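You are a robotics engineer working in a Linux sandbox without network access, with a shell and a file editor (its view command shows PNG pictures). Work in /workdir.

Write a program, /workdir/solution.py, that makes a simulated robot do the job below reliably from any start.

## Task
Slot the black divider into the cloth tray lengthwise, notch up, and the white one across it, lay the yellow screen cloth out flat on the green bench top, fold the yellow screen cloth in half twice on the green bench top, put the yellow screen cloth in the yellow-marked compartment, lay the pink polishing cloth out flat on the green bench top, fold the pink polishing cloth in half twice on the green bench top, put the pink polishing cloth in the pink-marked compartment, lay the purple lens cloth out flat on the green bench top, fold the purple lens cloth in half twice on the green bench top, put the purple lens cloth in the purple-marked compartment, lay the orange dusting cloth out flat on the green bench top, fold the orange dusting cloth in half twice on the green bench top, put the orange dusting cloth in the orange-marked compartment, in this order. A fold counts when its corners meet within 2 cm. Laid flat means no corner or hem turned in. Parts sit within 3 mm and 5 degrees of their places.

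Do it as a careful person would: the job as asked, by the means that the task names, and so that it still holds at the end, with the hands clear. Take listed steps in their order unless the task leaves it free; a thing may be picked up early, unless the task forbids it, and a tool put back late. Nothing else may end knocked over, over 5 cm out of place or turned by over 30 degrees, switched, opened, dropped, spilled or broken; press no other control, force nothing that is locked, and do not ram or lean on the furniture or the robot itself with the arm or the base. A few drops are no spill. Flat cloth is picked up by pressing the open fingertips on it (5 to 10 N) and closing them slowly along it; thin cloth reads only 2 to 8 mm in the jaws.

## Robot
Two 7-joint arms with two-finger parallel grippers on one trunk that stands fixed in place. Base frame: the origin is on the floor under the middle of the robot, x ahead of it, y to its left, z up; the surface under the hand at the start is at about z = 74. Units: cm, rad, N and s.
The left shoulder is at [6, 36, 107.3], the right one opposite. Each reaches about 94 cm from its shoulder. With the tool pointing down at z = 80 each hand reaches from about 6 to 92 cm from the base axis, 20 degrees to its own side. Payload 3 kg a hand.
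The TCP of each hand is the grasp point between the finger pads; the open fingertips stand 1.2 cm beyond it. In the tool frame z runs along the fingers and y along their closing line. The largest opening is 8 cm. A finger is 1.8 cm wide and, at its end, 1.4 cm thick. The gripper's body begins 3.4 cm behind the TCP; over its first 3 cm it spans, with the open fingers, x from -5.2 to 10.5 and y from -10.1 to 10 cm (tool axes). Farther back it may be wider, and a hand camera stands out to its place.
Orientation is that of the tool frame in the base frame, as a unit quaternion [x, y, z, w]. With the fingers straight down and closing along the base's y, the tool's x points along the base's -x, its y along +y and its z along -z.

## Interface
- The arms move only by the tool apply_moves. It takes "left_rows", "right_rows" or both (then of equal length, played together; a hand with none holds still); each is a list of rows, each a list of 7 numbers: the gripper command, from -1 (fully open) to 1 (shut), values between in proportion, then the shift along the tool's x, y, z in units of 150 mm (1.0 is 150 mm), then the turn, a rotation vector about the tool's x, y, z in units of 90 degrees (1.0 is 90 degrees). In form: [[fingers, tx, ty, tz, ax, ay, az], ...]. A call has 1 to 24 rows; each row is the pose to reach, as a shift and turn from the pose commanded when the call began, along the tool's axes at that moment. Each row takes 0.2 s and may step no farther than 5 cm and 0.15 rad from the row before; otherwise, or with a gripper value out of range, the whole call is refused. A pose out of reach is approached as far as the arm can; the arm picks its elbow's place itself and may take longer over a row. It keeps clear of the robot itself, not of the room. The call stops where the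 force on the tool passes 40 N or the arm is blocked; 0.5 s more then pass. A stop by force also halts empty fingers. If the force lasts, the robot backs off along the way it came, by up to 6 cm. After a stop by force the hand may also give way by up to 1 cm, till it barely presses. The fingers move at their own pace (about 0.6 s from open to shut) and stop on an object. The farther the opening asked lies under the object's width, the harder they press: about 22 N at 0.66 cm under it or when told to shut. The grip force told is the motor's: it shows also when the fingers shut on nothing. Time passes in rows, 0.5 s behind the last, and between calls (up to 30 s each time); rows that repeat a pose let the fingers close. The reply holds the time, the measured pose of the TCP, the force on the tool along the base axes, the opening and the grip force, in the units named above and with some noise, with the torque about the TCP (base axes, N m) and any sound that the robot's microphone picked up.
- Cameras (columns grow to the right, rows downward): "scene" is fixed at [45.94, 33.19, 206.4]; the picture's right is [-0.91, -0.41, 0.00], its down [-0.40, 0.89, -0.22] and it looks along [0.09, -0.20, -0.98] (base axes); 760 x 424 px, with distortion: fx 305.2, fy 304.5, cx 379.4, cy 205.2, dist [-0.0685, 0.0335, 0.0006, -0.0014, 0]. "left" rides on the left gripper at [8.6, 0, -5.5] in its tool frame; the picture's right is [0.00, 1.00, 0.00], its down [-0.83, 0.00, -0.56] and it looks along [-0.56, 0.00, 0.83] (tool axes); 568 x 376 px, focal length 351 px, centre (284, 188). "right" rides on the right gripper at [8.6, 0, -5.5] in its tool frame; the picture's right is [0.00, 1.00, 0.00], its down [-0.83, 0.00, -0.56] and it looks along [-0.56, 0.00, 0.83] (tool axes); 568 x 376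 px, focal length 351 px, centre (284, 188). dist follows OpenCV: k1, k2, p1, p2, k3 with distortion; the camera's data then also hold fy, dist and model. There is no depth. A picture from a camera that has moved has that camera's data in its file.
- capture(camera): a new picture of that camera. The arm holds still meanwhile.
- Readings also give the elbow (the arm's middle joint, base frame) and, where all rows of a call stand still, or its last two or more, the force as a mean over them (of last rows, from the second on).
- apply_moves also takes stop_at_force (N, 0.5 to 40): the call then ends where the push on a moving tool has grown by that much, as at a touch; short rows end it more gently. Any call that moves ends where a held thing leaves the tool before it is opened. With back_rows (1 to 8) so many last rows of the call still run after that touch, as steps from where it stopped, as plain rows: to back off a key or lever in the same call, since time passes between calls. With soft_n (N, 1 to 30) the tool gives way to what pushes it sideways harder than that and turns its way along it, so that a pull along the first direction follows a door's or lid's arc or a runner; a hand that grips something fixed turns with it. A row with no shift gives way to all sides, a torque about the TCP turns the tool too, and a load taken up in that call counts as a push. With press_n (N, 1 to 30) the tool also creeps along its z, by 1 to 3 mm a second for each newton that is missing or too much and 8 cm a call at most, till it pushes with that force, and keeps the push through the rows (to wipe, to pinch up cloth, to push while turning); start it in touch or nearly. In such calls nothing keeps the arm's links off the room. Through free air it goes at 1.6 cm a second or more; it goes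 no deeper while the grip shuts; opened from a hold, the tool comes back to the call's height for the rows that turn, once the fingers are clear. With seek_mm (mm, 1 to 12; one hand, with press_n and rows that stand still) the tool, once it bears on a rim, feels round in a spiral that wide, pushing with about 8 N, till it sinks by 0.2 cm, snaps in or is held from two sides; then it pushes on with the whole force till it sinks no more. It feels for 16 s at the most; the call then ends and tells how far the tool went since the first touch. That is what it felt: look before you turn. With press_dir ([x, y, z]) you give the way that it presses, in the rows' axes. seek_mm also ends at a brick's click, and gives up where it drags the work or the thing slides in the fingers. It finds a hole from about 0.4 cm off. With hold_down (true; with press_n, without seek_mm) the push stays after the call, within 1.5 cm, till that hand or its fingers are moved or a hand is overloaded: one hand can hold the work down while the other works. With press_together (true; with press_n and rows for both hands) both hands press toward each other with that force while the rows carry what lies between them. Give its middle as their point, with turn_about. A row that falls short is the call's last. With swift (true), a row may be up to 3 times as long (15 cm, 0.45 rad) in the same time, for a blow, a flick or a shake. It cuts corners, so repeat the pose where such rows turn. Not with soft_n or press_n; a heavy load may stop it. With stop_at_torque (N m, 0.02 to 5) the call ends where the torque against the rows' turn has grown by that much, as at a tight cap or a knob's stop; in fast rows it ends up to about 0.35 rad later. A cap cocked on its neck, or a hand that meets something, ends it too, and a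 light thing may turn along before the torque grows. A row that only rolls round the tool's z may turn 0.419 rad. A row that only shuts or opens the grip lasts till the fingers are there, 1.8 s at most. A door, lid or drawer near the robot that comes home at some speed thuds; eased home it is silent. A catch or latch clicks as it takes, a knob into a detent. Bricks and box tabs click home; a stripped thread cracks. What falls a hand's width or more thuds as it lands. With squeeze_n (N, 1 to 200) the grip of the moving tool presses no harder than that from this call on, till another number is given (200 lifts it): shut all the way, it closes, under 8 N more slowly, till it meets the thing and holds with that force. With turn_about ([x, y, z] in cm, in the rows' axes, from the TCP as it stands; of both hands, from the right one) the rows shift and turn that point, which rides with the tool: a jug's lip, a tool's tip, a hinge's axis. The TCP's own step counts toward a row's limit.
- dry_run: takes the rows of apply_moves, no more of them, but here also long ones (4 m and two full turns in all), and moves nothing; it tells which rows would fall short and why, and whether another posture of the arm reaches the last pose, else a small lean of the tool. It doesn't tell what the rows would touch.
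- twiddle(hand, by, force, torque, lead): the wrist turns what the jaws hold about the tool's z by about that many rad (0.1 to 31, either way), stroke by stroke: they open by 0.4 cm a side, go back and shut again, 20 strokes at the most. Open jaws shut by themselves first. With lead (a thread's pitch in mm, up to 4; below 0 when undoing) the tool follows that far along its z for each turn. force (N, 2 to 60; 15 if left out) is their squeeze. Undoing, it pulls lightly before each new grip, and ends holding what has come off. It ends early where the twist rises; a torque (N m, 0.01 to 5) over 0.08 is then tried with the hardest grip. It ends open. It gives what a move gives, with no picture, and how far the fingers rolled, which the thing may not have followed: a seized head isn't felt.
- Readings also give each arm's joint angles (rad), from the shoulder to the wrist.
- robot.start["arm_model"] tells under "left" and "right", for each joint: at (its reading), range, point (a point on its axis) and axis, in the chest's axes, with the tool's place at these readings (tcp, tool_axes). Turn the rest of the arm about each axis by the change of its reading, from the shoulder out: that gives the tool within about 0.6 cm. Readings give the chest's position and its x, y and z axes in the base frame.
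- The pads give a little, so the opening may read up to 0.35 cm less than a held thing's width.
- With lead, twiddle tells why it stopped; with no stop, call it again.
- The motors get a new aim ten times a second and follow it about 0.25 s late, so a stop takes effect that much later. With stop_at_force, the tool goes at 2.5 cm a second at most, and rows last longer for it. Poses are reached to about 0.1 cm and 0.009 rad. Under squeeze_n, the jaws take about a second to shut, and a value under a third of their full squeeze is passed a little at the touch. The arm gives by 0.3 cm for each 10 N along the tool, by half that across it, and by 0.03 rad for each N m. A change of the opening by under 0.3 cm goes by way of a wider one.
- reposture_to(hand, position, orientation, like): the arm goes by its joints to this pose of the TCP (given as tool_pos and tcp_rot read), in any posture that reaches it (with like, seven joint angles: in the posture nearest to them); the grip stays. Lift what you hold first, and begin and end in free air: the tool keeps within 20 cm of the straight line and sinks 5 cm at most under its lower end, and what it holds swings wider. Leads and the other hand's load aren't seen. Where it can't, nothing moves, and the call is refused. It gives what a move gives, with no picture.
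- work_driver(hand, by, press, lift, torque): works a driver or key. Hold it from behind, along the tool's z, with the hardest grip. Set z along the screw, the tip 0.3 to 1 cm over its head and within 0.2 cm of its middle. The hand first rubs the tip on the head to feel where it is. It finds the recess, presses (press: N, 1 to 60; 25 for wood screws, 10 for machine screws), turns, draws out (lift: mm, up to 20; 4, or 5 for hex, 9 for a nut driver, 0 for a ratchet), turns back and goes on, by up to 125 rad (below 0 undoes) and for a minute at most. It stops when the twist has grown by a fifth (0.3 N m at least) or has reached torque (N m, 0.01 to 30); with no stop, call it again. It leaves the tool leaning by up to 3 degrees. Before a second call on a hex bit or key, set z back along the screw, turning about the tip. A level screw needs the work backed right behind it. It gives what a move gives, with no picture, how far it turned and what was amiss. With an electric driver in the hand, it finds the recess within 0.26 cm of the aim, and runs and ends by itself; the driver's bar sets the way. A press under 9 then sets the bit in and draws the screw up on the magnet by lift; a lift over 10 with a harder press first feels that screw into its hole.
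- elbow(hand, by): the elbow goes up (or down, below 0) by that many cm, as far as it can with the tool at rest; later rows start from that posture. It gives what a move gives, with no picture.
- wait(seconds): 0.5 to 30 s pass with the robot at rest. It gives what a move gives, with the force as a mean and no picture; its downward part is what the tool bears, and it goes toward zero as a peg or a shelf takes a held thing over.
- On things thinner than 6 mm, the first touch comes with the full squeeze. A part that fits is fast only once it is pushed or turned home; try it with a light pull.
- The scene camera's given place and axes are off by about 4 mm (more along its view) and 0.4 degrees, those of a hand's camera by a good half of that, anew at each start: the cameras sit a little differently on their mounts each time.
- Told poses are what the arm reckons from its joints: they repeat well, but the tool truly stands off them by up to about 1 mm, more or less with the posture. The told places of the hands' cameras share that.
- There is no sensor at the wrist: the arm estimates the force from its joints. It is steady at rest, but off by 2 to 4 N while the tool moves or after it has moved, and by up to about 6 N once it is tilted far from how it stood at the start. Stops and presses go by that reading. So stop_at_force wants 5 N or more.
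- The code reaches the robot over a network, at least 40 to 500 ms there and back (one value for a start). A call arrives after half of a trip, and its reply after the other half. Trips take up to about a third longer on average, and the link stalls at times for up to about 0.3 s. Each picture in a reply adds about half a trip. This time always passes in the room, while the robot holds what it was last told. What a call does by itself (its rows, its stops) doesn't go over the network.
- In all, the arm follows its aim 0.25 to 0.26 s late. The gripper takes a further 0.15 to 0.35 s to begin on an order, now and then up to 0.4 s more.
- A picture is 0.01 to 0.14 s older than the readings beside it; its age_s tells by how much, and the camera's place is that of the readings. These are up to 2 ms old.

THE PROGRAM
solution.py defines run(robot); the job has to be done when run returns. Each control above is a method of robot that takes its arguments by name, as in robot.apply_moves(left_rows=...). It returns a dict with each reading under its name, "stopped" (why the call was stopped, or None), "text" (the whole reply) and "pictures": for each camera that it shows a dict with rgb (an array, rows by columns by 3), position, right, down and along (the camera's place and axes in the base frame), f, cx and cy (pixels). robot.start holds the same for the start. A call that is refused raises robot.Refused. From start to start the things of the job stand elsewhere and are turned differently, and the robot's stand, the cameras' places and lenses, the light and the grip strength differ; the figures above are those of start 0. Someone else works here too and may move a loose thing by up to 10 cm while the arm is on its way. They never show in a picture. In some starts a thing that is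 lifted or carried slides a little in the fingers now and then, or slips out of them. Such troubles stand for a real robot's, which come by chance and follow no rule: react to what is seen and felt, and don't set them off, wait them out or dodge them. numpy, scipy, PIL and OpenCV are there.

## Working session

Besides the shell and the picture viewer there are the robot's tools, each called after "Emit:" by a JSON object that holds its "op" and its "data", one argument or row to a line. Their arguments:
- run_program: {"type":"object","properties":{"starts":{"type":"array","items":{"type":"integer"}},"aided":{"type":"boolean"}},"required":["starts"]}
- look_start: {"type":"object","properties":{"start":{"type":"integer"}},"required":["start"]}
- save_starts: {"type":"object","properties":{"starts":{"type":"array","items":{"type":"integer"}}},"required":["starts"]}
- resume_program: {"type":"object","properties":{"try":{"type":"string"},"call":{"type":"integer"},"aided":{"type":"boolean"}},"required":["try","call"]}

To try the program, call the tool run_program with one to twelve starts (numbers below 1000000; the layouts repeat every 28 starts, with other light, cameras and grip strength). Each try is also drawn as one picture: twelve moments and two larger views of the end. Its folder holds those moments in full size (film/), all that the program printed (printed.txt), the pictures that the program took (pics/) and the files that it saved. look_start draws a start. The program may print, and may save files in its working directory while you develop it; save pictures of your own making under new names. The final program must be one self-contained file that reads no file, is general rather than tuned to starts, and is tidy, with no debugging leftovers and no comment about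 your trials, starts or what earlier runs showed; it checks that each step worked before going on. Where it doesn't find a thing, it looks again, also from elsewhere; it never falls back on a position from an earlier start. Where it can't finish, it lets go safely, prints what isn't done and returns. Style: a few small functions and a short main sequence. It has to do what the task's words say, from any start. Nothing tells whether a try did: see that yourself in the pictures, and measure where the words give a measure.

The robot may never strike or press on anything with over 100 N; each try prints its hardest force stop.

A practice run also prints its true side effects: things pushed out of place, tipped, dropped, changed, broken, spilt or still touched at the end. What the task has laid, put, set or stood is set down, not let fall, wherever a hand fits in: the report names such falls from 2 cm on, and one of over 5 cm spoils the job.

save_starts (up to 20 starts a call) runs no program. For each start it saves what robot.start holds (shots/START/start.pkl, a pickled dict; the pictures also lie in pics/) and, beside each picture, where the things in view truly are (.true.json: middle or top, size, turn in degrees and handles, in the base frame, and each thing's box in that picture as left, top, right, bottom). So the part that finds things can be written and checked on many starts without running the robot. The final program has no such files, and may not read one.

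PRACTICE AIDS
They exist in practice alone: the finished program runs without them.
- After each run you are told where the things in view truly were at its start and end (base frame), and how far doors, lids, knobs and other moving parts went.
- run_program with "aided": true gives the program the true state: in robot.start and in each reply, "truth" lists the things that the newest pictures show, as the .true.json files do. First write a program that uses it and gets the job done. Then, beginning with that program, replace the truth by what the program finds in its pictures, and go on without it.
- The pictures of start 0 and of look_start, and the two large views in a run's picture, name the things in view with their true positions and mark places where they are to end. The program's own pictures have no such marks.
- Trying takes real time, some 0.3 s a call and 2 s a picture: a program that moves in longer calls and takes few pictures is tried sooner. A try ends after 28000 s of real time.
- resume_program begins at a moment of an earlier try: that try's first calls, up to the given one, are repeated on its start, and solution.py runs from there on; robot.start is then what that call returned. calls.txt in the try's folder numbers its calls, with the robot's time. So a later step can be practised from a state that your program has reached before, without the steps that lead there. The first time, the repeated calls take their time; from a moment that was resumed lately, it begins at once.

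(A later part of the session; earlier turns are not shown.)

```bash
cd /workdir && cat src/4_cloth.py
```

```text
# ----------------------------------------------------------- handling cloth

CLOTH_SIDE = 25.0
FOLDED_SIDE = 12.8
SOFT_GRIP = 0.03
CORNER_DEPTH = 1.7
LEFTWARD = np.array([0.0, 1.0])
STRIP_ANGLE = -18


def facing(hand):
    """The yaw at which a hand faces the other one."""
    return -90 * SIDE[hand]


def pair(left, right, lean=3, gap=None, splay=0):
    """Waypoints at which two hands touch the bench; they face each other, but for a splay to the rear."""
    yaw = wrap(heading(right - left) + 135) - 135
    return {"left": pose(left, TOUCH_Z, yaw - splay, lean, 0, gap),
            "right": pose(right, TOUCH_Z, yaw + 180 + splay, lean, 0, gap)}


def abreast(middle, span, ahead=0, **stance):
    """Waypoints of two hands side by side, with their line square to a direction."""
    return pair(middle + span / 2 * towards(ahead + 90), middle - span / 2 * towards(ahead + 90), **stance)


def carry(rig, spots, onward, steps, **options):
    """Move hands in steps from their spots, each step as (run, rise) or (run, rise, opening)."""
    rig.move({hand: [pose(spot[:2] + run * onward, spot[2] + rise, *spot[3:6], *gap) for run, rise, *gap in steps]
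              for hand, spot in spots.items()}, **options)


def pinch(rig, spots, height=0.6, press=0.17):
    """Feel down from a height till the open fingertips touch, press a little deeper and close them slowly."""
    rig.move({hand: [spot + [*(-back * towards(spot[3])), height + rise, 0, 0, 0, 0]
                     for back, rise in ((4, 12), (0, 4), (0, 1), (0, 0))] for hand, spot in spots.items()})
    for hand in spots:
        rig.move({hand: [pose(z=TOUCH_Z - 0.4)]}, pace=0.08, stop_at_force=5)
    touch = {hand: rig.place(hand)[2] for hand in spots}
    for ease in (0, 0.07, 0.14, 0.22):
        opening = max(rig.width(hand) for hand in spots)
        gaps = np.linspace(opening, SOFT_GRIP, int(opening / 0.38) + 2)
        with suppress(Mishap):
            rig.move({hand: [pose(spot, touch[hand] - press + ease, gap=gap) for gap in gaps]
                      for hand, spot in spots.items()}, hold=2)
            break
    log("   pinch", rig.state["t"], ease, touch, [(rig.state[h + "_force"][2], rig.width(h)) for h in spots])  #dbg


def straddle(rig, corners, depth=CORNER_DEPTH):
    """Close the fingers along the bench from both sides of a corner, so that they gather all its layers."""
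    pinch(rig, {hand: pose(tip + depth * inward, TOUCH_Z, easy_yaw(hand, tip, heading(inward)), 0, 0, min(2 * depth + 3.6, 8))
                for hand, (tip, inward) in corners.items()}, height=0.4, press=-0.02)
    check_grip(rig, *corners)


def check_grip(rig, *hands):
    grips(rig, hands)  #dbg
    if not all(rig.holds(hand) for hand in hands):
        raise Mishap("the cloth is not in the fingers")


def let_go(rig, spots, height, opening=6):
    """Open the fingers slowly at a height over their spots, then lift them."""
    carry(rig, spots, LEFTWARD, [(0, height, gap) for gap in (1, 2, opening, opening, opening)] + [(0, height + 4)], pace=2)


def depth_in(outline, xy):
    """How far a point lies inside an outline; negative outside."""
    return cv2.pointPolygonTest(outline, (float(xy[0]), float(xy[1])), True)


def find_cloth(rig, site, colour):
    """Outline of a cloth, wherever on the bench it lies."""
    for hand, near in (("left", (11, 66)), ("left", (19, 60)), ("left", (0, 40)), ("right", (0, 5)), ("right", (25, 15))):
        if hand == "left":
            rig.move({hand: [view_pose(np.append(site.tray + near, BENCH_Z), 54, -10, -25)], "right": [resting("right")]})
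            rig.raise_elbows()
        if colour in site.note_cloths(rig.look(hand) if hand == "left" else look_at(rig, hand, site.tray + near)):
            return site.cloths[colour]
    raise Mishap(f"the {colour} cloth was not found")


def pick_up(rig, site, colour):
    """Lift a cloth, however it lies, by a spot clear of other things; returns the hand that holds it."""
    outline, others = site.cloths[colour], [site.cloths[other] for other in site.cloths if other != colour]
    hazards = site.hazards()

    def drawback(hand, xy):
        crowding = sum(max(0, 6 + depth_in(other, xy)) for other in others) + 3 * max(0, 7 - norm(hazards - xy).min())
        strain = max(0, abs(reach(hand, xy) - 54) - 22) + 2 * (hand == "right")
        return norm(xy - site.work) + 5 * (2 * max(0, 3.5 - depth_in(outline, xy)) + crowding + strain)

    grid = middle_of(outline) + np.mgrid[-14:14:0.7, -14:14:0.7].reshape(2, -1).T
    hand, spot = min(((hand, xy) for hand in SIDE for xy in grid), key=lambda choice: drawback(*choice))
    pinch(rig, {hand: pose(spot, TOUCH_Z, 0, 0, 0, 5.5)}, height=1.4)
    rig.move({hand: [pose(z=BENCH_Z + 10), pose(spot + 4 * unit(site.work - spot), BENCH_Z + 33)]}, pace=3.5)
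    check_grip(rig, hand)
    return hand


def put_down(rig, hand, place):
    """Lower a hanging cloth into a heap on the bench."""
    rig.move({hand: [pose(place), pose(z=BENCH_Z + 5)]}, pace=4)
    rig.move({hand: [pose(gap=8), pose(), pose(), pose(z=BENCH_Z + 14), pose(place - [8, 0], BENCH_Z + 28)]})


# ------------------------------------------------- opening a cloth in the air

HANG_AXIS = np.array([50.0, 0.0])
HANG_Z = BENCH_Z + 51
VIEW_DISTANCE = 34
VIEW_TURNS = (-68, -23, 22, 67)


def approach_yaw(hand):
    return -102 * SIDE[hand]


def hanging_mask(picture, colour):
    """The hanging cloth, without things of its colour on the bench behind it."""
    mask = tint_mask(picture, colour, against_grey=True)
    pixels = np.argwhere(mask)
    mask[tuple(pixels[unit(rays(picture, pixels[:, ::-1]))[:, 2] < -0.11].T)] = 0
    blobs = sorted(contours(mask), key=cv2.contourArea)
    if not blobs or cv2.contourArea(blobs[-1]) < 1500:
        raise Mishap("no cloth hangs from the hand")
    return cv2.drawContours(np.zeros_like(mask), blobs[-1:], 0, 1, -1)


def beside(picture, mask, points):
    """How far points show outside a mask: once with height counting much, once hardly."""
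    pixels = project(picture, points).T[::-1]
    return np.array([map_coordinates(distance_transform_edt(mask == 0, sampling=(weight, 1)), pixels, order=0, cval=999)
                     for weight in (4, 0.15)]) * VIEW_DISTANCE / picture["f"]


def hanging_shape(rig, holder, colour):
    """Turn the cloth before the other hand's camera and carve its lower part out of space.

    Returns points measured from the grip, and the margin that the cloth's sway added to them.
    """
    viewer, grip = OTHER[holder], np.append(HANG_AXIS, HANG_Z)

    def misses(points, turn, level):
        view = view_pose(grip + [0, 0, level + 8], VIEW_DISTANCE, approach_yaw(viewer), 70)
        rig.move({holder: [pose(HANG_AXIS, HANG_Z, facing(holder) + turn, 0, 0)], viewer: [view]}, smooth=True, hold=1)
        picture = rig.look(viewer)
        keep_view(rig, holder, picture, turn)  #dbg
        return beside(picture, hanging_mask(picture, colour), grip + turned(points, turn))

    plane = turned(np.mgrid[0:1, -15:15:0.3, -37:-3:0.3].reshape(3, -1).T, approach_yaw(viewer) - VIEW_TURNS[0])
    low = np.min(plane[:, 2] + 3 * misses(plane, VIEW_TURNS[0], -31)[0])
    space = np.mgrid[-13:13:0.3, -13:13:0.3, low - 7:low + 11:0.3].reshape(3, -1).T
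    strict, loose = np.sort([misses(space, turn, low) for turn in VIEW_TURNS], axis=0).swapaxes(0, 1)
    miss = np.maximum(strict[-2], loose[-1])  # a tip seen edge-on may be missing from one view
    margin = miss[np.argmin(space[:, 2] + 3 * miss)] + 0.3
    if margin > 3:
        raise Mishap("the hanging cloth cannot be made out")
    return space[miss < margin], margin


def corner_hold(shape):
    """The lowest corner of a hanging shape and the side from which it is easiest to reach."""
    tip = shape[shape[:, 2].argmin()]
    tip = shape[(norm(shape - tip) < 1.8) & (shape[:, 2] < tip[2] + 1.3)].mean(axis=0)
    spot = np.append(tip[:2], shape[:, 2].min() + 1.4)
    around = (shape - spot)[shape[:, 2] < spot[2] + 6, :2]
    return spot, {side: np.max(around @ towards(side)) for side in range(0, 360, 10)}


def hem_holds(shape, margin):
    """The two places where the hems rise from the lowest corner, each with the side it faces."""
    level = shape[:, 2].min() + 5
    cut = shape[np.abs(shape[:, 2] - level) < 0.2, :2]
    across = np.linalg.svd(cut - cut.mean(axis=0), full_matrices=False)[2][0]
    holds = []
    for out in (across, -across):
        extent = cut @ out
        end = cut[extent > extent.max() - 2].mean(axis=0)
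        holds.append((np.append(end + (extent.max() - margin - 1.2 - end @ out) * out, level), heading(out)))
    return holds


def turn_for(holder, side):
    """How far the holder must turn to show a side of the cloth to the other hand."""
    return wrap(approach_yaw(OTHER[holder]) + 180 - side)


def take_hanging(rig, holder, spot, side):
    """Close the free hand, held level, on a spot of the hanging cloth."""
    taker, turn = OTHER[holder], turn_for(holder, side)
    xy, z = HANG_AXIS + turned(spot[:2], turn), HANG_Z + spot[2]
    yaw = approach_yaw(taker)
    back = pose(xy - 10 * towards(yaw), z - 1, yaw, 85, 0, 6)
    rig.move({holder: [pose(yaw=facing(holder) + turn)], taker: [back]}, smooth=True, hold=6)
    aim_error(rig, taker, np.append(xy, z), turn)  #dbg
    rig.move({taker: [pose(xy - 4 * towards(yaw)), pose(xy, z), pose(), pose(gap=3), pose(gap=0)]}, pace=2, hold=3)
    grips(rig, [taker])  #dbg
    if not rig.holds(taker):
        rig.move({taker: [pose(gap=8), back]})
    return rig.holds(taker)


def level_hands(rig, holder, span, z, pitch):
    """Swing the two grips side by side."""
    taker = OTHER[holder]
    start = {hand: rig.measured(hand) for hand in SIDE}
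    middle, apart = (rig.place(holder) + rig.place(taker)) / 2, rig.place(holder) - rig.place(taker)
    ways = {holder: [], taker: []}
    for share in (0.25, 0.5, 0.75, 1):
        half = unit(unit(apart) * (1 - share) + [0, SIDE[holder] * share, 0]) * (norm(apart) * (1 - share) + span * share) / 2
        for hand, sign in ((holder, 1), (taker, -1)):
            place = middle * (1 - share) + np.append(HANG_AXIS, z) * share + sign * half
            yaw = np.interp(share, [0, 0.6], [start[hand][3], facing(hand)])
            ways[hand].append(pose(place, place[2], yaw, start[hand][4] * (1 - share) + pitch * share, 0))
    rig.move(ways, pace=4.2)


def hand_over(rig, holder):
    taker = OTHER[holder]
    level_hands(rig, holder, min(norm(rig.place(holder) - rig.place(taker)) - 0.5, 13), HANG_Z - 9, 45)
    check_grip(rig, taker)
    away = HANG_AXIS + [0, 24 * SIDE[holder]]
    rig.move({holder: [pose(gap=8), pose(), pose(), pose(away), pose(z=HANG_Z - 20, yaw=approach_yaw(holder), pitch=60)],
              taker: [pose(), pose(), pose(), pose(z=HANG_Z - 4), pose(HANG_AXIS, HANG_Z, facing(taker) - 30, 0)]})


def swing_round(rig, spots, onward, run, rise):
    """Bring the hands to a step from their spots, keeping the cloth between them stretched."""
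    start = {hand: rig.measured(hand) for hand in SIDE}
    span = norm(start["left"][:2] - start["right"][:2])
    ways = {hand: [] for hand in SIDE}
    for share in np.linspace(0, 1, 5)[1:]:
        now = {hand: start[hand] + share * (spot + [*(run * onward), rise, 0, 0, 0, 0] - start[hand])
               for hand, spot in spots.items()}
        middle = (now["left"][:2] + now["right"][:2]) / 2
        for hand, spot in now.items():
            ways[hand].append(pose(middle + span / 2 * unit(spot[:2] - middle), *spot[2:6]))
    rig.move(ways, smooth=True, hold=3)
    check_grip(rig, *SIDE)


def lay_down(rig, spots, onward):
    """Draw a cloth that hangs between the hands onto the bench till the hands are at their spots."""
    swing_round(rig, spots, onward, -24, 27)
    corners(rig, "hanging")  #dbg
    carry(rig, spots, onward, [(-23.5, 22), (-18.5, 17), (-4, 2.8), (0, 0.6)], pace=2.5)


def open_in_air(rig, site, colour):
    """Regrip till the cloth hangs by a corner, take a far hem too and lay it down with one fold left in it."""
    if pick_up(rig, site, colour) == "right":
        put_down(rig, "right", site.work + 6 * LEFTWARD)
        return
    rig.move({"left": [pose(), pose(HANG_AXIS, HANG_Z, facing("left") - 40)],
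              "right": [pose((55, -42), 104, 100, 0), pose((55, -30), 104, approach_yaw("right"), 55)]})
    holder = "left"
    for _ in range(7):
        shape, margin = hanging_shape(rig, holder, colour)
        log("  hang", holder, "t", rig.state["t"], "low", shape[:, 2].min().round(1), "margin", margin)  #dbg
        if shape[:, 2].min() > -1.15 * CLOTH_SIDE:
            spot, bulk = corner_hold(shape)
            side = min(bulk, key=lambda side: max(bulk[side], 2.5) + (turn_for(holder, side) / 75) ** 2)
            if take_hanging(rig, holder, spot, side):
                hand_over(rig, holder)
                holder = OTHER[holder]
        elif take_hanging(rig, holder, *min(hem_holds(shape, margin), key=lambda hold: abs(turn_for(holder, hold[1])))):
            span = norm(rig.place("left") - rig.place("right")) + 0.5
            level_hands(rig, holder, span, HANG_Z - 17, 15)
            spots, onward = abreast(site.work + [-2, 2], span, 18 * SIDE[holder]), -towards(18 * SIDE[holder])
            lay_down(rig, spots, onward)
            carry(rig, spots, onward, [(0, 0.5, 1), (0, 0.5, 2), (0.5, 0.5, 3), (1, 0.5, 4), (4, 0.5), (4, 6)], pace=1.2)
            return
    raise Mishap("the cloth would not open")


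# --------------------------------------------------- flattening and folding

def survey(rig, site, colour, place):
    """Outline of the cloth in the work area, seen from above a place."""
    rig.move({"left": [pose(z=BENCH_Z + 14, gap=8), view_pose(np.append(place, BENCH_Z), 45, -90, -28)],
              "right": [pose(rig.place("right")[:2] - 8 * LEFTWARD, BENCH_Z + 14, gap=8),
                        pose(site.work - [5, 34], BENCH_Z + 22, 45, 0, 0)]})
    rig.raise_elbows()
    picture = rig.look("left")
    outline = site.note_cloths(picture).get(colour)
    keep_survey(rig, picture, outline, site.work)  #dbg
    if outline is None:
        raise Mishap(f"the {colour} cloth is not in the work area")
    return outline


def misshape(outline, width, length):
    """How far, at worst, an outline is from a full rectangle of a size."""
    box = see_rectangle(outline)
    sides = norm(box - np.roll(box, -1, axis=0))
    blunt = max(-depth_in(outline, corner) for corner in box)
    ragged = max(abs(depth_in(np.float32(box), xy)) for xy in outline)
    log("  shape", sides, "blunt %.2f ragged %.2f" % (blunt, ragged))  #dbg
    return max(blunt, ragged, *np.abs(np.sort(sides) - [width, width, length, length]))


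def far_hem(outline):
    """Left and right corner of a straight, square hem on the far side of an outline, or None."""
    found = []
    tips = see_corners(outline)
    for right, ahead, back in tips:
        for left, on, behind in tips:
            along = heading(left - right)
            bends = np.array([heading(ahead), heading(-behind), heading(back) - 90, heading(on) - 90]) - along
            awkward = max(0, abs(wrap(along - 95)) - 40) + 20 * max(0, reach("left", left) - 78, reach("right", right) - 78)
            found.append((abs(norm(left - right) - CLOTH_SIDE + 0.5) + np.abs(wrap(bends)).sum() / 12 + awkward / 4, left, right))
    flaw, left, right = min(found, key=lambda hem: hem[0], default=(np.inf,) * 3)
    log("  hem flaw", np.round(flaw, 1), left, right)  #dbg
    return (left, right) if flaw < 9 else None


def lay_by_hem(rig, site, left, right):
    """Lift a cloth by both corners of its far hem and draw it out flat."""
    along = unit(right - left)
    straddle(rig, {"left": (left, turned(along, -45)), "right": (right, turned(along, -135))})
    span = min(norm(right - left), CLOTH_SIDE) - TUNE("slack", 1.2)
    carry(rig, abreast((left + right) / 2, span, heading(along) + 90, splay=30), turned(along, -90), [(1, 3), (3, 14), (8, 28)], pace=3.5)
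    spots = abreast(site.work + [CLOTH_SIDE / 2, 0], span, splay=30)
    lay_down(rig, spots, towards(0))
    let_go(rig, spots, 0.6)


def lay_flat(rig, site, colour):
    """Spread a cloth out in the work area; returns its outline."""
    outline = find_cloth(rig, site, colour)
    for attempt in range(9):
        area, hem = cv2.contourArea(outline) / CLOTH_SIDE ** 2, far_hem(outline)
        if area > 0.93 and misshape(outline, CLOTH_SIDE, CLOTH_SIDE) < 1.1:
            return outline
        if hem and area > 0.4 and attempt % 4 < 3:
            lay_by_hem(rig, site, *hem)
        else:
            open_in_air(rig, site, colour)
        outline = survey(rig, site, colour, site.work)
    raise Mishap("the cloth does not lie flat")


def fold_first(rig, site, colour, outline):
    """Lift the flat cloth by the middles of two hems and draw it down doubled; returns its new outline."""
    near_left, near_right, far_right, far_left = see_rectangle(outline)
    left, right = (near_left + far_left) / 2, (near_right + far_right) / 2
    spots = pair(left + 1.75 * unit(right - left), right + 1.75 * unit(left - right), gap=7.7)
    onward = towards(STRIP_ANGLE + 90)
    pinch(rig, spots)
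    carry(rig, spots, onward, [(0, 3)], pace=1.5)
    check_grip(rig, *SIDE)
    carry(rig, spots, onward, [(0, 14)], pace=2)
    ends = abreast(site.work + 3 * onward, norm(right - left) - 3.5, STRIP_ANGLE + 90)
    swing_round(rig, ends, onward, -15, 14)
    carry(rig, ends, onward, [(-15, 11), (-13, 8.5), (-9, 6.8), (-5.5, 4.5), (-2, 2.2), (0, 1)], pace=2)
    carry(rig, ends, onward, [(0, 1, 2), (0, 1, 4), (0, 1), (0, 1), (1.5, 2.5), (3, 5)])
    NOW["tag"] = "f1"  #dbg
    outline = survey(rig, site, colour, site.work)
    if misshape(outline, FOLDED_SIDE, CLOTH_SIDE) > 1.1:
        raise Mishap("the first fold is uneven")
    return outline


def corner_of(box, index):
    """A corner of a box and the direction that halves its angle."""
    return box[index], unit(unit(box[index - 1] - box[index]) + unit(box[index - 3] - box[index]))


def lying_corner(rig, hand, colour, outward):
    """The tip of the cloth on the bench that lies farthest out in a direction, as a hand's camera sees it."""
    picture = rig.look(hand)
    mask = cv2.morphologyEx(tint_mask(picture, colour), cv2.MORPH_OPEN, square(3))
    places = on_level(picture, np.argwhere(mask)[:, ::-1], BENCH_Z + 0.15)
    places = places[norm(places - rig.place(hand)[:2]) < 14]
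    if not len(places):
        raise Mishap("the cloth's end is out of sight")
    return places[np.argmax(places @ outward)]


def fold_second(rig, site, colour, outline):
    """Lift the doubled cloth by one end, lay the other end down and bring the held one back onto it."""
    box = see_rectangle(outline, STRIP_ANGLE)
    rig.move({"left": [pose(box[3] + 12 * LEFTWARD, BENCH_Z + 20, pitch=0)]})
    straddle(rig, {"right": corner_of(box, 2)})
    rig.move({"right": [pose(z=TOUCH_Z + 0.8), pose(yaw=heading(box[3] - box[2]), pitch=20)]})
    straddle(rig, {"left": corner_of(box, 3)})
    ahead = heading(box[3] - box[2]) - 90
    inward, span = -towards(ahead), TUNE("span", 11.4)
    spots = abreast((box[2] + box[3]) / 2, span, ahead, lean=18, splay=22)
    carry(rig, spots, inward, [(1, 1), (2, 6), (2, 18), (-3, 26)], pace=3, hold=3)
    check_grip(rig, *SIDE)
    corners(rig, "hang")  #dbg
    carry(rig, spots, inward, [(-2, 22), (4, 16), (16, 7), (12, 9.5), (6, 8)], pace=2)
    shot(rig, "right", "mid"); corners(rig, "mid")  #dbg
    left, right = (lying_corner(rig, hand, colour, towards(ahead + 45 * SIDE[hand])) for hand in SIDE)
    log("   tips", left, right)  #dbg
    ahead = heading(left - right) - 90
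    spots = abreast(right + (span / 2 + 1) * unit(left - right) - 1.2 * towards(ahead), span, ahead, lean=18, splay=22)
    carry(rig, spots, inward, [(2.5, 4.5), (0.5, 2), (0, 1)], pace=1.5)
    shot(rig, "right", "land"); corners(rig, "land")  #dbg
    let_go(rig, spots, 1)
    NOW["tag"] = "f2"  #dbg
    outline = survey(rig, site, colour, (left + right) / 2 + FOLDED_SIDE / 2 * inward)
    corners(rig, "f2")  #dbg
    if misshape(outline, FOLDED_SIDE, FOLDED_SIDE) > TUNE("f2", 1.1):
        raise Mishap("the second fold is uneven")
    return outline


def stow(rig, site, colour, outline):
    """Lift the folded cloth by its four corners and draw it down into its compartment."""
    site.marks = find_marks(rig, "right", site.marks)
    depth = TUNE("depth2", 2.2)
    tip, inward = corner_of(see_rectangle(outline, STRIP_ANGLE), 2)
    straddle(rig, {"right": (tip, inward)}, depth)
    carry(rig, {"right": rig.aim["right"].copy()}, inward, [(0, 3), (2, 11), (5, 21)], pace=2.5)
    check_grip(rig, "right")
    shot(rig, "right", "up"); corners(rig, "up")  #dbg
    angle = wrap(tray_pose(site.marks)[1], 90) + 45
    onward = -towards(angle)
    end = {"right": pose(site.marks[colour] + (FOLDED_SIDE / 2 ** 0.5 - depth) * onward, TOUCH_Z + 0.4, angle, -14, 0)}
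    carry(rig, end, onward, [(-16, 21)], smooth=True, hold=2)
    check_grip(rig, "right")
    carry(rig, end, onward, [(-16, 16), (-11, 11)], pace=1.5)
    shot(rig, "right", "in")  #dbg
    carry(rig, end, onward, [(-2, 2.5), (0, 0.5)], pace=1.5)
    shot(rig, "right", "in"); corners(rig, "in")  #dbg
    carry(rig, end, onward, [(0, 0.5, 1), (0, 0.5, 2), (0, 0.5, 3), (0, 0.5), (0, 0.5), (0, 4, 3), (0, 12, 8)], pace=2)
    place = site.marks[colour]
    rig.move({"right": [view_pose(np.append(place, TRAY_FLOOR_Z), 38, 60, -30)]})
    picture = rig.look("right")
    outline = see_cloth(picture, colour, TRAY_FLOOR_Z + 0.8)
    NOW["tag"] = "in"; keep_survey(rig, picture, outline, place); corners(rig, "stowed")  #dbg
    if outline is None or norm(middle_of(outline) - place) > 2.5 or misshape(outline, FOLDED_SIDE, FOLDED_SIDE) > 1.5:
        raise Mishap("the cloth does not lie folded in its compartment")


def set_down(rig, site):
    """Lower whatever cloth the hands hold onto the work area, open them and lift them clear."""
    keeper = max(SIDE, key=lambda hand: rig.holds(hand) * rig.place(hand)[2])
    if rig.holds(keeper) and rig.place(keeper)[2] > BENCH_Z + 5:
        free = OTHER[keeper]
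        away = rig.place(free)[:2] - 10 * towards(rig.aim[free][3])
        rig.move({free: [pose(gap=8), pose(), pose(), pose(away, max(rig.place(free)[2], BENCH_Z + 22)), resting(free)]})
        rig.move({keeper: [pose(z=max(rig.place(keeper)[2] - 15, BENCH_Z + 18), pitch=0, roll=0)]})
        put_down(rig, keeper, site.work + 6 * LEFTWARD)
    rig.move({hand: [pose(gap=4), pose(), pose(), pose(z=max(rig.place(hand)[2], BENCH_Z + 16)),
                     pose(rig.place(hand)[:2] + 10 * SIDE[hand] * LEFTWARD), resting(hand)] for hand in SIDE})
```

```bash
cd /workdir && cat src/2_vision.py src/3_tray.py src/5_main.py src/9_dbg.py
```

```text
# ------------------------------------------------------------------ vision

# Lowest hue, highest hue and lowest saturation.
TINTS = {"yellow": (42, 80, 0.45), "pink": (305, 358, 0.22), "purple": (238, 290, 0.25),
         "orange": (5, 28.5, 0.42), "green": (130, 190, 0.3), "brown": (28.5, 48, 0.27)}


def remounted(picture, error):
    """The picture with its camera shifted and turned by an error given in the camera's axes."""
    axes = np.array([picture["right"], picture["down"], picture["along"]], float)
    right, down, along = Rotation.from_rotvec(error[3:], degrees=True).as_matrix() @ axes
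    return dict(picture, position=picture["position"] + error[:3] @ axes, right=right, down=down, along=along)


def project(picture, points):
    """Pixels at which 3D points show."""
    seen = (points - picture["position"]) @ np.array([picture["right"], picture["down"], picture["along"]]).T
    return picture["f"] * seen[:, :2] / np.maximum(seen[:, 2:], 1e-3) + [picture["cx"] - 0.5, picture["cy"] - 0.5]


def rays(picture, pixels):
    slope = (np.reshape(pixels, (-1, 2)) - [picture["cx"] - 0.5, picture["cy"] - 0.5]) / picture["f"]
    return slope @ np.array([picture["right"], picture["down"]]) + picture["along"]


def on_level(picture, pixels, z):
    """Where pixels lie on the level plane at height z."""
    ray, eye = rays(picture, pixels), picture["position"]
    return np.float32(eye[:2] + ray[:, :2] * (z - eye[2]) / np.minimum(ray[:, 2:], -1e-3))


def hsv(picture):
    return cv2.split(cv2.cvtColor(cv2.GaussianBlur(np.float32(picture["rgb"]) / 255, (0, 0), 0.8), cv2.COLOR_RGB2HSV))


def tint_mask(picture, colour, against_grey=False):
    low, high, pale = TINTS[colour]
    if against_grey:
        cast = np.median(picture["rgb"], axis=(0, 1))
        picture = dict(picture, rgb=picture["rgb"] / cast * cast.mean())
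        low, high, pale = low - 6, high + 8, 0.2
    hue, saturation, value = hsv(picture)
    return np.uint8((hue > low) & (hue < high) & (saturation > pale) & (saturation * value > 0.03))


def square(size):
    return np.ones((size, size), np.uint8)


def contours(mask, mode=cv2.RETR_EXTERNAL):
    return [c for c in cv2.findContours(mask, mode, cv2.CHAIN_APPROX_NONE)[0] if len(c) > 40]


def middle_of(outline):
    moments = cv2.moments(np.float32(outline))
    return np.array([moments["m10"], moments["m01"]]) / moments["m00"]


def see_marks(picture):
    """Middles of the tray's coloured frames that show whole, by colour."""
    marks = {}
    for colour in COLOURS:
        for contour in contours(tint_mask(picture, colour), cv2.RETR_LIST):
            outline = on_level(picture, contour, TRAY_FLOOR_Z)
            area, box = cv2.contourArea(outline), np.prod(cv2.minAreaRect(outline)[1])
            if cv2.contourArea(contour, oriented=True) > 0 and 85 < area < 135 and area > 0.93 * box:
                marks[colour] = middle_of(outline)
    return marks


def see_bars(picture, shade, top_z):
    """Black or white bars standing over the bench, each as (middle, direction, length) of its top edge."""
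    _, saturation, value = hsv(picture)
    green = tint_mask(picture, "green")
    if not green.any():
        return []
    ground = green | tint_mask(picture, "brown")
    bright = value > 0.7 * np.median(value[green > 0])
    bars = []
    for contour in contours(cv2.morphologyEx(np.uint8((saturation < 0.27) & (bright == (shade == "white"))),
                                             cv2.MORPH_OPEN, square(3))):
        blob = cv2.drawContours(np.zeros_like(green), [contour], 0, 1, -1)
        around = cv2.dilate(blob, square(11)) > cv2.dilate(blob, square(7))
        outline = on_level(picture, contour, top_z)
        _, size, angle = cv2.minAreaRect(outline)
        if max(size) < 12 or min(size) > 7 or ground[around].mean() < 0.55:
            continue
        angle += 90 * (size[0] < size[1])
        along, across = turned(outline - picture["position"][:2], -angle).T
        far = np.percentile(across, 90 if across.mean() > 0 else 10)
        middle = [(along.min() + along.max()) / 2, far - 0.15 * np.sign(far)]
        bars.append((picture["position"][:2] + turned(middle, angle), angle, np.ptp(along)))
    return bars


def see_cloth(picture, colour, z=BENCH_Z + 0.15):
    """Outline of a cloth that lies at height z, or None."""
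    core = cv2.morphologyEx(tint_mask(picture, colour), cv2.MORPH_OPEN, square(3))
    solid = cv2.erode(core, square(21))
    outlines = [on_level(picture, contour, z) for contour in contours(core)
                if (cv2.drawContours(np.zeros_like(core), [contour], 0, 1, -1) & solid).any()]
    outlines = [outline for outline in outlines if 25 < cv2.contourArea(outline) < 900]
    return max(outlines, key=cv2.contourArea, default=None)


def see_notch(picture, middle, angle, z):
    """Where a bar's face is cut through at height z, or None."""
    along = np.arange(-4, 4, 0.04)
    points = np.array([[*(middle + step * towards(angle)), z + rise] for rise in (-0.3, 0, 0.3) for step in along])
    pixels = np.float32(project(picture, points)).reshape(3, -1, 2)
    face = cv2.remap(np.float32(picture["rgb"]), pixels, None, cv2.INTER_LINEAR).mean(axis=0)
    contrast = norm(face - np.median(face, axis=0))
    cut = along[contrast > contrast.max() / 2]
    log("   notch", contrast.max(), np.ptp(cut), cut.mean())  #dbg
    if contrast.max() > 20 and 0.25 < np.ptp(cut) < 1.3:
        return middle + cut.mean() * towards(angle)
    return None


def see_corners(outline):
    """Sharp outward corners of an outline, each as (tip, one edge's direction, the other's)."""
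    ring = outline if cv2.contourArea(outline, oriented=True) > 0 else outline[::-1]
    ring = np.vstack([ring, ring[:1]])
    run = np.append(0, np.cumsum(norm(np.diff(ring, axis=0))))
    ring = np.column_stack([np.interp(np.arange(0, run[-1], 0.1), run, column) for column in ring.T])
    ahead = unit(np.roll(ring, -35, axis=0) - np.roll(ring, -6, axis=0))
    behind = unit(np.roll(ring, 35, axis=0) - np.roll(ring, 6, axis=0))
    chord = unit(np.roll(ring, -20, axis=0) - np.roll(ring, 20, axis=0))
    bulge = np.sum((ring - np.roll(ring, 20, axis=0)) * turned(chord, -90), axis=1)
    peaks = (bulge > 0.8) & (bulge == np.max([np.roll(bulge, shift) for shift in range(-15, 16)], axis=0))
    return list(zip(ring[peaks], ahead[peaks], behind[peaks]))


def see_rectangle(outline, ahead=0):
    """Corners of the four-sided fit to an outline, looking ahead: near left, near right, far right, far left."""
    middle, _, angle = cv2.minAreaRect(outline)
    angle = ahead + wrap(angle - ahead, 90)
    lines = []
    for quarter in range(4):
        out, along = turned(outline - middle, -angle - 90 - 90 * quarter).T
        side = (out > 0.5 * out.max()) & (np.abs(along) < 0.8 * along.max())
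        slope, offset = np.polyfit(along[side], out[side], 1)
        lines.append([*turned([1, -slope], angle + 90 + 90 * quarter), -offset])
    meets = np.cross(lines, np.roll(lines, -1, axis=0))
    return middle + meets[:, :2] / meets[:, 2:]


# ------------------------------------------------------- tray and dividers

# Length, direction in the tray and height of the notch's middle over the lower edge.
DIVIDERS = {"black": (34.2, 0, 2.7), "white": (32.2, 90, 0.7)}
DIVIDER_HEIGHT = 3.4
STAND_Z = BENCH_Z + 0.8
GRIP_HEIGHT = 2.2
GRIP_OFFSET = 4.0


def resting(hand):
    return pose((44, 38) if hand == "left" else (44, -60), 106, -60 * SIDE[hand], 0, 0, 8)


def look_at(rig, hand, xy, turn=0, distance=50):
    """Picture of a place on the bench, from as nearly above as the arm reaches."""
    xy = np.array(xy, float)
    pitch = np.interp(reach(hand, xy), [45, 85], [-25, 8])
    view = view_pose(np.append(xy, BENCH_Z), distance, bearing(hand, xy) + turn, pitch)
    rig.move({hand: [view], OTHER[hand]: [resting(OTHER[hand])]})
    rig.raise_elbows()
    return rig.look(hand)


def tray_pose(marks):
    """Middle of the tray and the direction of its long side."""
    corners = np.array(list(marks.values()))
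    spokes = sorted(corners - corners.mean(axis=0), key=heading)
    sides = spokes[0] + spokes[1], spokes[1] + spokes[2]
    long_side, short_side = sorted(sides, key=norm, reverse=True)
    angle = heading(long_side)
    return corners.mean(axis=0), angle + wrap(heading(short_side) - angle, 90) / 2


class Site:
    """Where things on the bench were last seen."""

    def __init__(self, marks):
        self.marks = marks
        self.stands = {}
        self.cloths = {}
        self.right_edge = self.tray[1] - 24

    @property
    def tray(self):
        return tray_pose(self.marks)[0]

    @property
    def stand(self):
        return np.mean([middle for middle, _ in self.stands.values()] or [self.tray + [24, 25]], axis=0)

    @property
    def work(self):
        """Middle of the free patch of bench beside the tray."""
        return np.array([48, max(self.tray[1] + 38, 0)])

    def note_cloths(self, picture):
        """Keep and return the outlines of the cloths that a picture shows on the bench."""
        seen = {colour: see_cloth(picture, colour) for colour in COLOURS}
        self.cloths = {colour: outline for colour, outline in seen.items()
                       if outline is not None and middle_of(outline)[1] > self.right_edge}
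        return self.cloths

    def hazards(self):
        """Points along the walls and bars that a finger must not come down on."""
        run = np.linspace(-17, 17, 35)[:, None]
        angle = tray_pose(self.marks)[1]
        walls = [(self.tray + offset * towards(side + 90), side) for side in (angle, angle + 90) for offset in (-17, 0, 17)]
        return np.vstack([middle + run * towards(side) for middle, side in walls + list(self.stands.values())])


def find_marks(rig, hand, known=None):
    """All four marks of the tray. Once their pattern is known, seeing two of them is enough."""
    guess = tray_pose(known)[0] if known else (45, -30)
    places = [guess, (45, -42), (45, -18), (58, -30)]
    for attempt in range(8):
        seen = see_marks(look_at(rig, hand, places.pop(0), (0, 20, -20)[attempt % 3] - 20 * (hand == "left")))
        log("   marks", seen)  #dbg
        if len(seen) == len(COLOURS):
            return seen
        if known and seen and all(norm(seen[colour] - known[colour]) < 0.5 for colour in seen) and len(seen) == 1:
            return known
        if known and len(seen) > 1:
            before, now = (np.array([marks[colour] for colour in seen]) for marks in (known, seen))
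            angle = heading(now[-1] - now[0]) - heading(before[-1] - before[0])
            return {colour: now.mean(axis=0) + turned(xy - before.mean(axis=0), angle) for colour, xy in known.items()}
        places.insert(0 if seen else len(places), np.mean(list(seen.values()), axis=0) if seen else guess)
    raise Mishap("the tray was not found")


def calibrate(rig, hand, tray):
    """Find how the hand's camera really sits, from the tray's marks seen from several sides."""
    pictures = [look_at(rig, hand, tray, turn, distance) for turn, distance in ((50, 52), (0, 42), (-50, 52))]
    sights = [(picture, COLOURS.index(colour), project(picture, np.array([[*xy, TRAY_FLOOR_Z]])))
              for picture in pictures for colour, xy in see_marks(picture).items()]

    def misfit(unknown):
        marks = np.column_stack([tray + unknown[6:].reshape(4, 2), [TRAY_FLOOR_Z] * 4])
        misses = [project(remounted(picture, unknown[:6]), marks[[mark]]) - pixel for picture, mark, pixel in sights]
        return np.append(misses, 1.5 * unknown[:6])

    rig.mount[hand] = rig.mount[hand] + least_squares(misfit, np.zeros(14)).x[:6]
    fit = least_squares(misfit, np.zeros(14)); log("calib", hand, len(sights), fit.x[:6], "rms", fit.fun[:-6].std().round(2), "tray", tray + fit.x[6:].reshape(4, 2).mean(0))  #dbg


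def find_divider(rig, hand, shade, guess):
    """Middle and direction of a divider in its stand, with its notch the right way up."""
    length, _, notch_height = DIVIDERS[shade]
    for place in (guess, (68, -20), (68, 5), (55, -5)):
        picture = look_at(rig, hand, place, -bearing(hand, np.array(place)) / 2)
        for closer in range(4):
            bars = [bar for bar in see_bars(picture, shade, STAND_Z + DIVIDER_HEIGHT) if bar[2] < length + 2]
            log("   bars", shade, bars)  #dbg
            if not bars:
                break
            middle, angle, seen = max(bars, key=lambda bar: bar[2])
            if closer and seen > length / 2 and norm(middle - place) < 3:
                notch = see_notch(picture, middle, angle, STAND_Z + notch_height)
                if notch is not None:
                    return notch, angle
            place = middle
            rig.move({hand: [view_pose(np.append(place, STAND_Z + 3), 33 + closer, wrap(angle + 90, 180), 2 * closer)]})
            picture = rig.look(hand)
    raise Mishap(f"the {shade} divider was not found")


def divider_grip(hand, middle, angle):
    """Where and at what yaw a hand holds a divider, clear of the notch."""
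    facing = bearing(hand, middle) - 20 * SIDE[hand]
    yaw = facing + wrap(angle - facing, 180)
    return middle - GRIP_OFFSET * towards(yaw), yaw


def take_divider(rig, hand, middle, angle):
    xy, yaw = divider_grip(hand, middle, angle)
    rig.move({hand: [pose(xy - 3 * unit(xy - SHOULDER[hand]), BENCH_Z + 14, yaw, 0, 0, 3), pose(xy, STAND_Z + 5.5)]})
    if not rig.move({hand: [pose(z=STAND_Z + GRIP_HEIGHT)]}, stop_at_force=8):
        rig.move({hand: [pose(gap=1), pose(gap=0)]}, hold=1)
    rig.move({hand: [pose(z=STAND_Z + GRIP_HEIGHT + 2), pose(z=TRAY_RIM_Z + 7)]}, pace=2)
    log("  took", rig.width(hand))  #dbg
    if not rig.holds(hand):
        raise Mishap("the divider was missed")


def insert_divider(rig, hand, middle, angle):
    """Dip the far end into its slot, slide it up to the wall, then lower the near end."""
    xy, yaw = divider_grip(hand, middle, angle)
    ahead, rim = towards(yaw), TRAY_RIM_Z + GRIP_HEIGHT
    rig.move({hand: [pose(xy, rim + 7, yaw, 0), pose(xy - 0.35 * ahead, rim + 2.5, pitch=-3.5)]}, pace=3.5)
    thing(rig, hand, "over")  #dbg
    if not rig.move({hand: [pose(z=rim - 0.2)]}, stop_at_force=8):
        thing(rig, hand, "dipped")  #dbg
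        rig.move({hand: [pose(xy + 0.2 * ahead), pose(), pose(z=rim - 0.7, pitch=-1), pose(z=rim - 1.1, pitch=0), pose(xy)]})
        thing(rig, hand, "level")  #dbg
        rig.move({hand: [pose(z=TRAY_FLOOR_Z + GRIP_HEIGHT - 0.1)]}, pace=0.3, stop_at_force=8)
    thing(rig, hand, "down")  #dbg
    return rig.place(hand)[2] < TRAY_FLOOR_Z + GRIP_HEIGHT + 0.8


def press_home(rig, hand):
    """Let go of a divider, press on its top edge and tell whether it stands on the tray's floor."""
    top = TRAY_FLOOR_Z + DIVIDER_HEIGHT + TOUCH_Z - BENCH_Z
    rig.move({hand: [pose(gap=2), pose(), pose(z=top + 1.2), pose(), pose(gap=0)]}, pace=2)
    touched = rig.move({hand: [pose(z=top - 0.6)]}, pace=0.2, stop_at_force=7)
    height = rig.place(hand)[2] - top
    thing(rig, hand, f"pressed {touched} {height:.2f}")  #dbg
    rig.move({hand: [pose(z=top + 8), pose(gap=8)]})
    return touched and abs(height) < 0.2


def fit_divider(rig, site, shade):
    middle, angle = site.stands[shade] = find_divider(rig, "right", shade, site.stand)
    hand = min(SIDE, key=lambda hand: max(reach(hand, middle), reach(hand, site.tray)))
    if hand == "left":
        middle, angle = find_divider(rig, hand, shade, middle)
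    divider_error(rig, hand, shade, middle, angle)  #dbg
    take_divider(rig, hand, middle, angle)
    thing(rig, hand, "lifted")  #dbg
    site.marks = find_marks(rig, hand, site.marks)
    tray, tray_angle = tray_pose(site.marks)
    log("  tray", tray, tray_angle)  #dbg
    if not (insert_divider(rig, hand, tray, tray_angle + DIVIDERS[shade][1]) and press_home(rig, hand)):
        raise Mishap(f"the {shade} divider did not go home")


# ------------------------------------------------------------------ the job

def clear_work_area(rig, site):
    """The orange cloth comes last but lies in the way: heap it at the back of the bench."""
    for shade in DIVIDERS:
        site.stands[shade] = find_divider(rig, "right", shade, site.stand)
    find_cloth(rig, site, "orange")
    put_down(rig, pick_up(rig, site, "orange"), site.tray + [35, 65])


def do_cloth(rig, site, colour):
    NOW.update(col=colour, tag="lay")  #dbg
    outline = lay_flat(rig, site, colour)
    outline = fold_first(rig, site, colour, outline)
    outline = fold_second(rig, site, colour, outline)
    stow(rig, site, colour, outline)


def persist(step, rig, site, *what, tries=6):
    """Do a step, starting it afresh after each mishap."""
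    for tries_left in reversed(range(TUNE("tries", tries))):
        try:
            return step(rig, site, *what)
        except Mishap as mishap:
            log("MISHAP", rig.state["t"], what, mishap)  #dbg
            set_down(rig, site)
            if not tries_left:
                raise


def run(robot):
    rig = Rig(robot)
    steps = [(fit_divider, shade, "divider") for shade in DIVIDERS] + [(do_cloth, colour, "cloth") for colour in COLOURS]
    steps = steps[TUNE("first", 0):TUNE("steps", 6)]  #dbg
    try:
        site = Site(find_marks(rig, "right"))
        for hand in ("right", "left"):
            calibrate(rig, hand, site.tray)
        log("MOUNT", {h: m.round(3).tolist() for h, m in rig.mount.items()})  #dbg
        persist(clear_work_area, rig, site)
        while steps:
            persist(steps[0][0], rig, site, steps[0][1])
            log("DONE", steps[0][1], rig.state["t"])  #dbg
            steps.pop(0)
        rig.move({hand: [resting(hand)] for hand in SIDE})
    except Mishap as mishap:
        print(f"Stopped because {mishap}. Not done:", ", ".join(f"the {name} {kind}" for _, name, kind in steps))
import pickle, traceback
np.set_printoptions(precision=2, suppress=True, linewidth=220, legacy='1.25')
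NOW = dict(col='orange', shade='black', tag='', tune={}); REC = []; VIEWS = []
def log(*a):
    with open('log.txt', 'a') as f: print(*[round(float(x), 2) if isinstance(x, (float, np.floating)) else x for x in a], file=f)
def TUNE(k, v): return NOW['tune'].get(k, v)
def truth(rig, key, field='centre'):
    for t in rig.state.get('truth', []):
        if t['name'].startswith(key) and field in t: return t
def tc(rig): return truth(rig, NOW['col'], 'own_corners')
def trace(rig, tracks, options):
    s = rig.state
    miss = {h: float(norm(rig.place(h) - t[-1, :3])) for h, t in tracks.items()}
    with open('trace.txt', 'a') as f:
        print(s['t'], *[f"{h[0]} {rig.measured(h)} F{np.array(s[h+'_force'])} q{np.array(s[h+'_joint angles'])}" for h in tracks], options, s['stopped'] or '', file=f)
    if not options and not s['stopped'] and (max(miss.values()) > 0.6): log('   !!', s['t'], miss, (s['stopped'] or '')[:100])
    for l in s['text'].split('\n'):
        if 'sound' in l.lower() or 'heard' in l.lower(): log('   SOUND', s['t'], l[:100])
def thing(rig, hand, tag):
    t = truth(rig, NOW['shade']); y = truth(rig, 'cloth tray')
    log('   ', tag, rig.state['t'], rig.place(hand), 'F', np.array(rig.state[hand + '_force']), t and (t['centre'], t.get('yaw'), t.get('tilt')), y and y['centre'][:2])
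def divider_error(rig, hand, shade, middle, angle):
    NOW['shade'] = shade; t = truth(rig, shade)
    log('divider', shade, hand, middle, angle, t and turned(middle - t['centre'][:2], -t['yaw']))
def grips(rig, hands):
    t = tc(rig); out = []
    for h in hands:
        d = (np.array(t['own_corners']) - rig.place(h)) @ rig.axes(h) if t else np.zeros((1, 3))
        out += [rig.width(h), d[np.argmin(norm(d))].round(1)]
    log('   grips', *out)
def corners(rig, tag):
    t = tc(rig)
    if t: log('   corners', tag, t['own_corners'])
def aim_error(rig, hand, p, turn):
    t = tc(rig)
    if t:
        c = np.array(t['own_corners']); log('   aim turn', round(turn), 'corner', ((c - p) @ rig.axes(hand))[np.argmin(norm(c - p))].round(1), 'drops', np.sort(HANG_Z - c[:, 2]))
def small(p): return dict(p, rgb=cv2.imencode('.png', p['rgb'])[1])
def keep_view(rig, holder, picture, turn):
    t = tc(rig)
    with open('views.pkl', 'ab') as f: pickle.dump(dict(pic=small(picture), turn=turn, holder=holder, col=NOW['col'], t=rig.state['t'], corners=t and t['own_corners']), f)
def spread_of(t):
    c = np.array(t['own_corners']); return np.sort(norm(c[:, None] - c)[np.triu_indices(4, 1)]).round(1)
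def keep_survey(rig, picture, outline, work):
    t = tc(rig)
    with open('rec.pkl', 'ab') as f: pickle.dump(dict(pic=small(picture), truth=t, col=NOW['col'], tag=NOW['tag'], W=work, t=rig.state['t']), f)
    log(' survey', NOW['col'], NOW['tag'], 't', rig.state['t'], 'area', outline is not None and round(cv2.contourArea(outline)), t and (t['lies_open'], t['top_z']), t and spread_of(t))


N = [0]
def shot(rig, hand, name):
    p = rig.look(hand); N[0] += 1; im = p['rgb'][::-1, ::-1, ::-1][:280, 24:544]
    cv2.imwrite(f'x_{N[0]:02d}{hand[0]}{name}.png', cv2.resize(np.clip(im * (110 / im.mean()), 0, 255).astype(np.uint8), None, fx=.55, fy=.55, interpolation=cv2.INTER_AREA))
_run = run
def run(robot):
    try: _run(robot)
    except Exception: log(traceback.format_exc())
```

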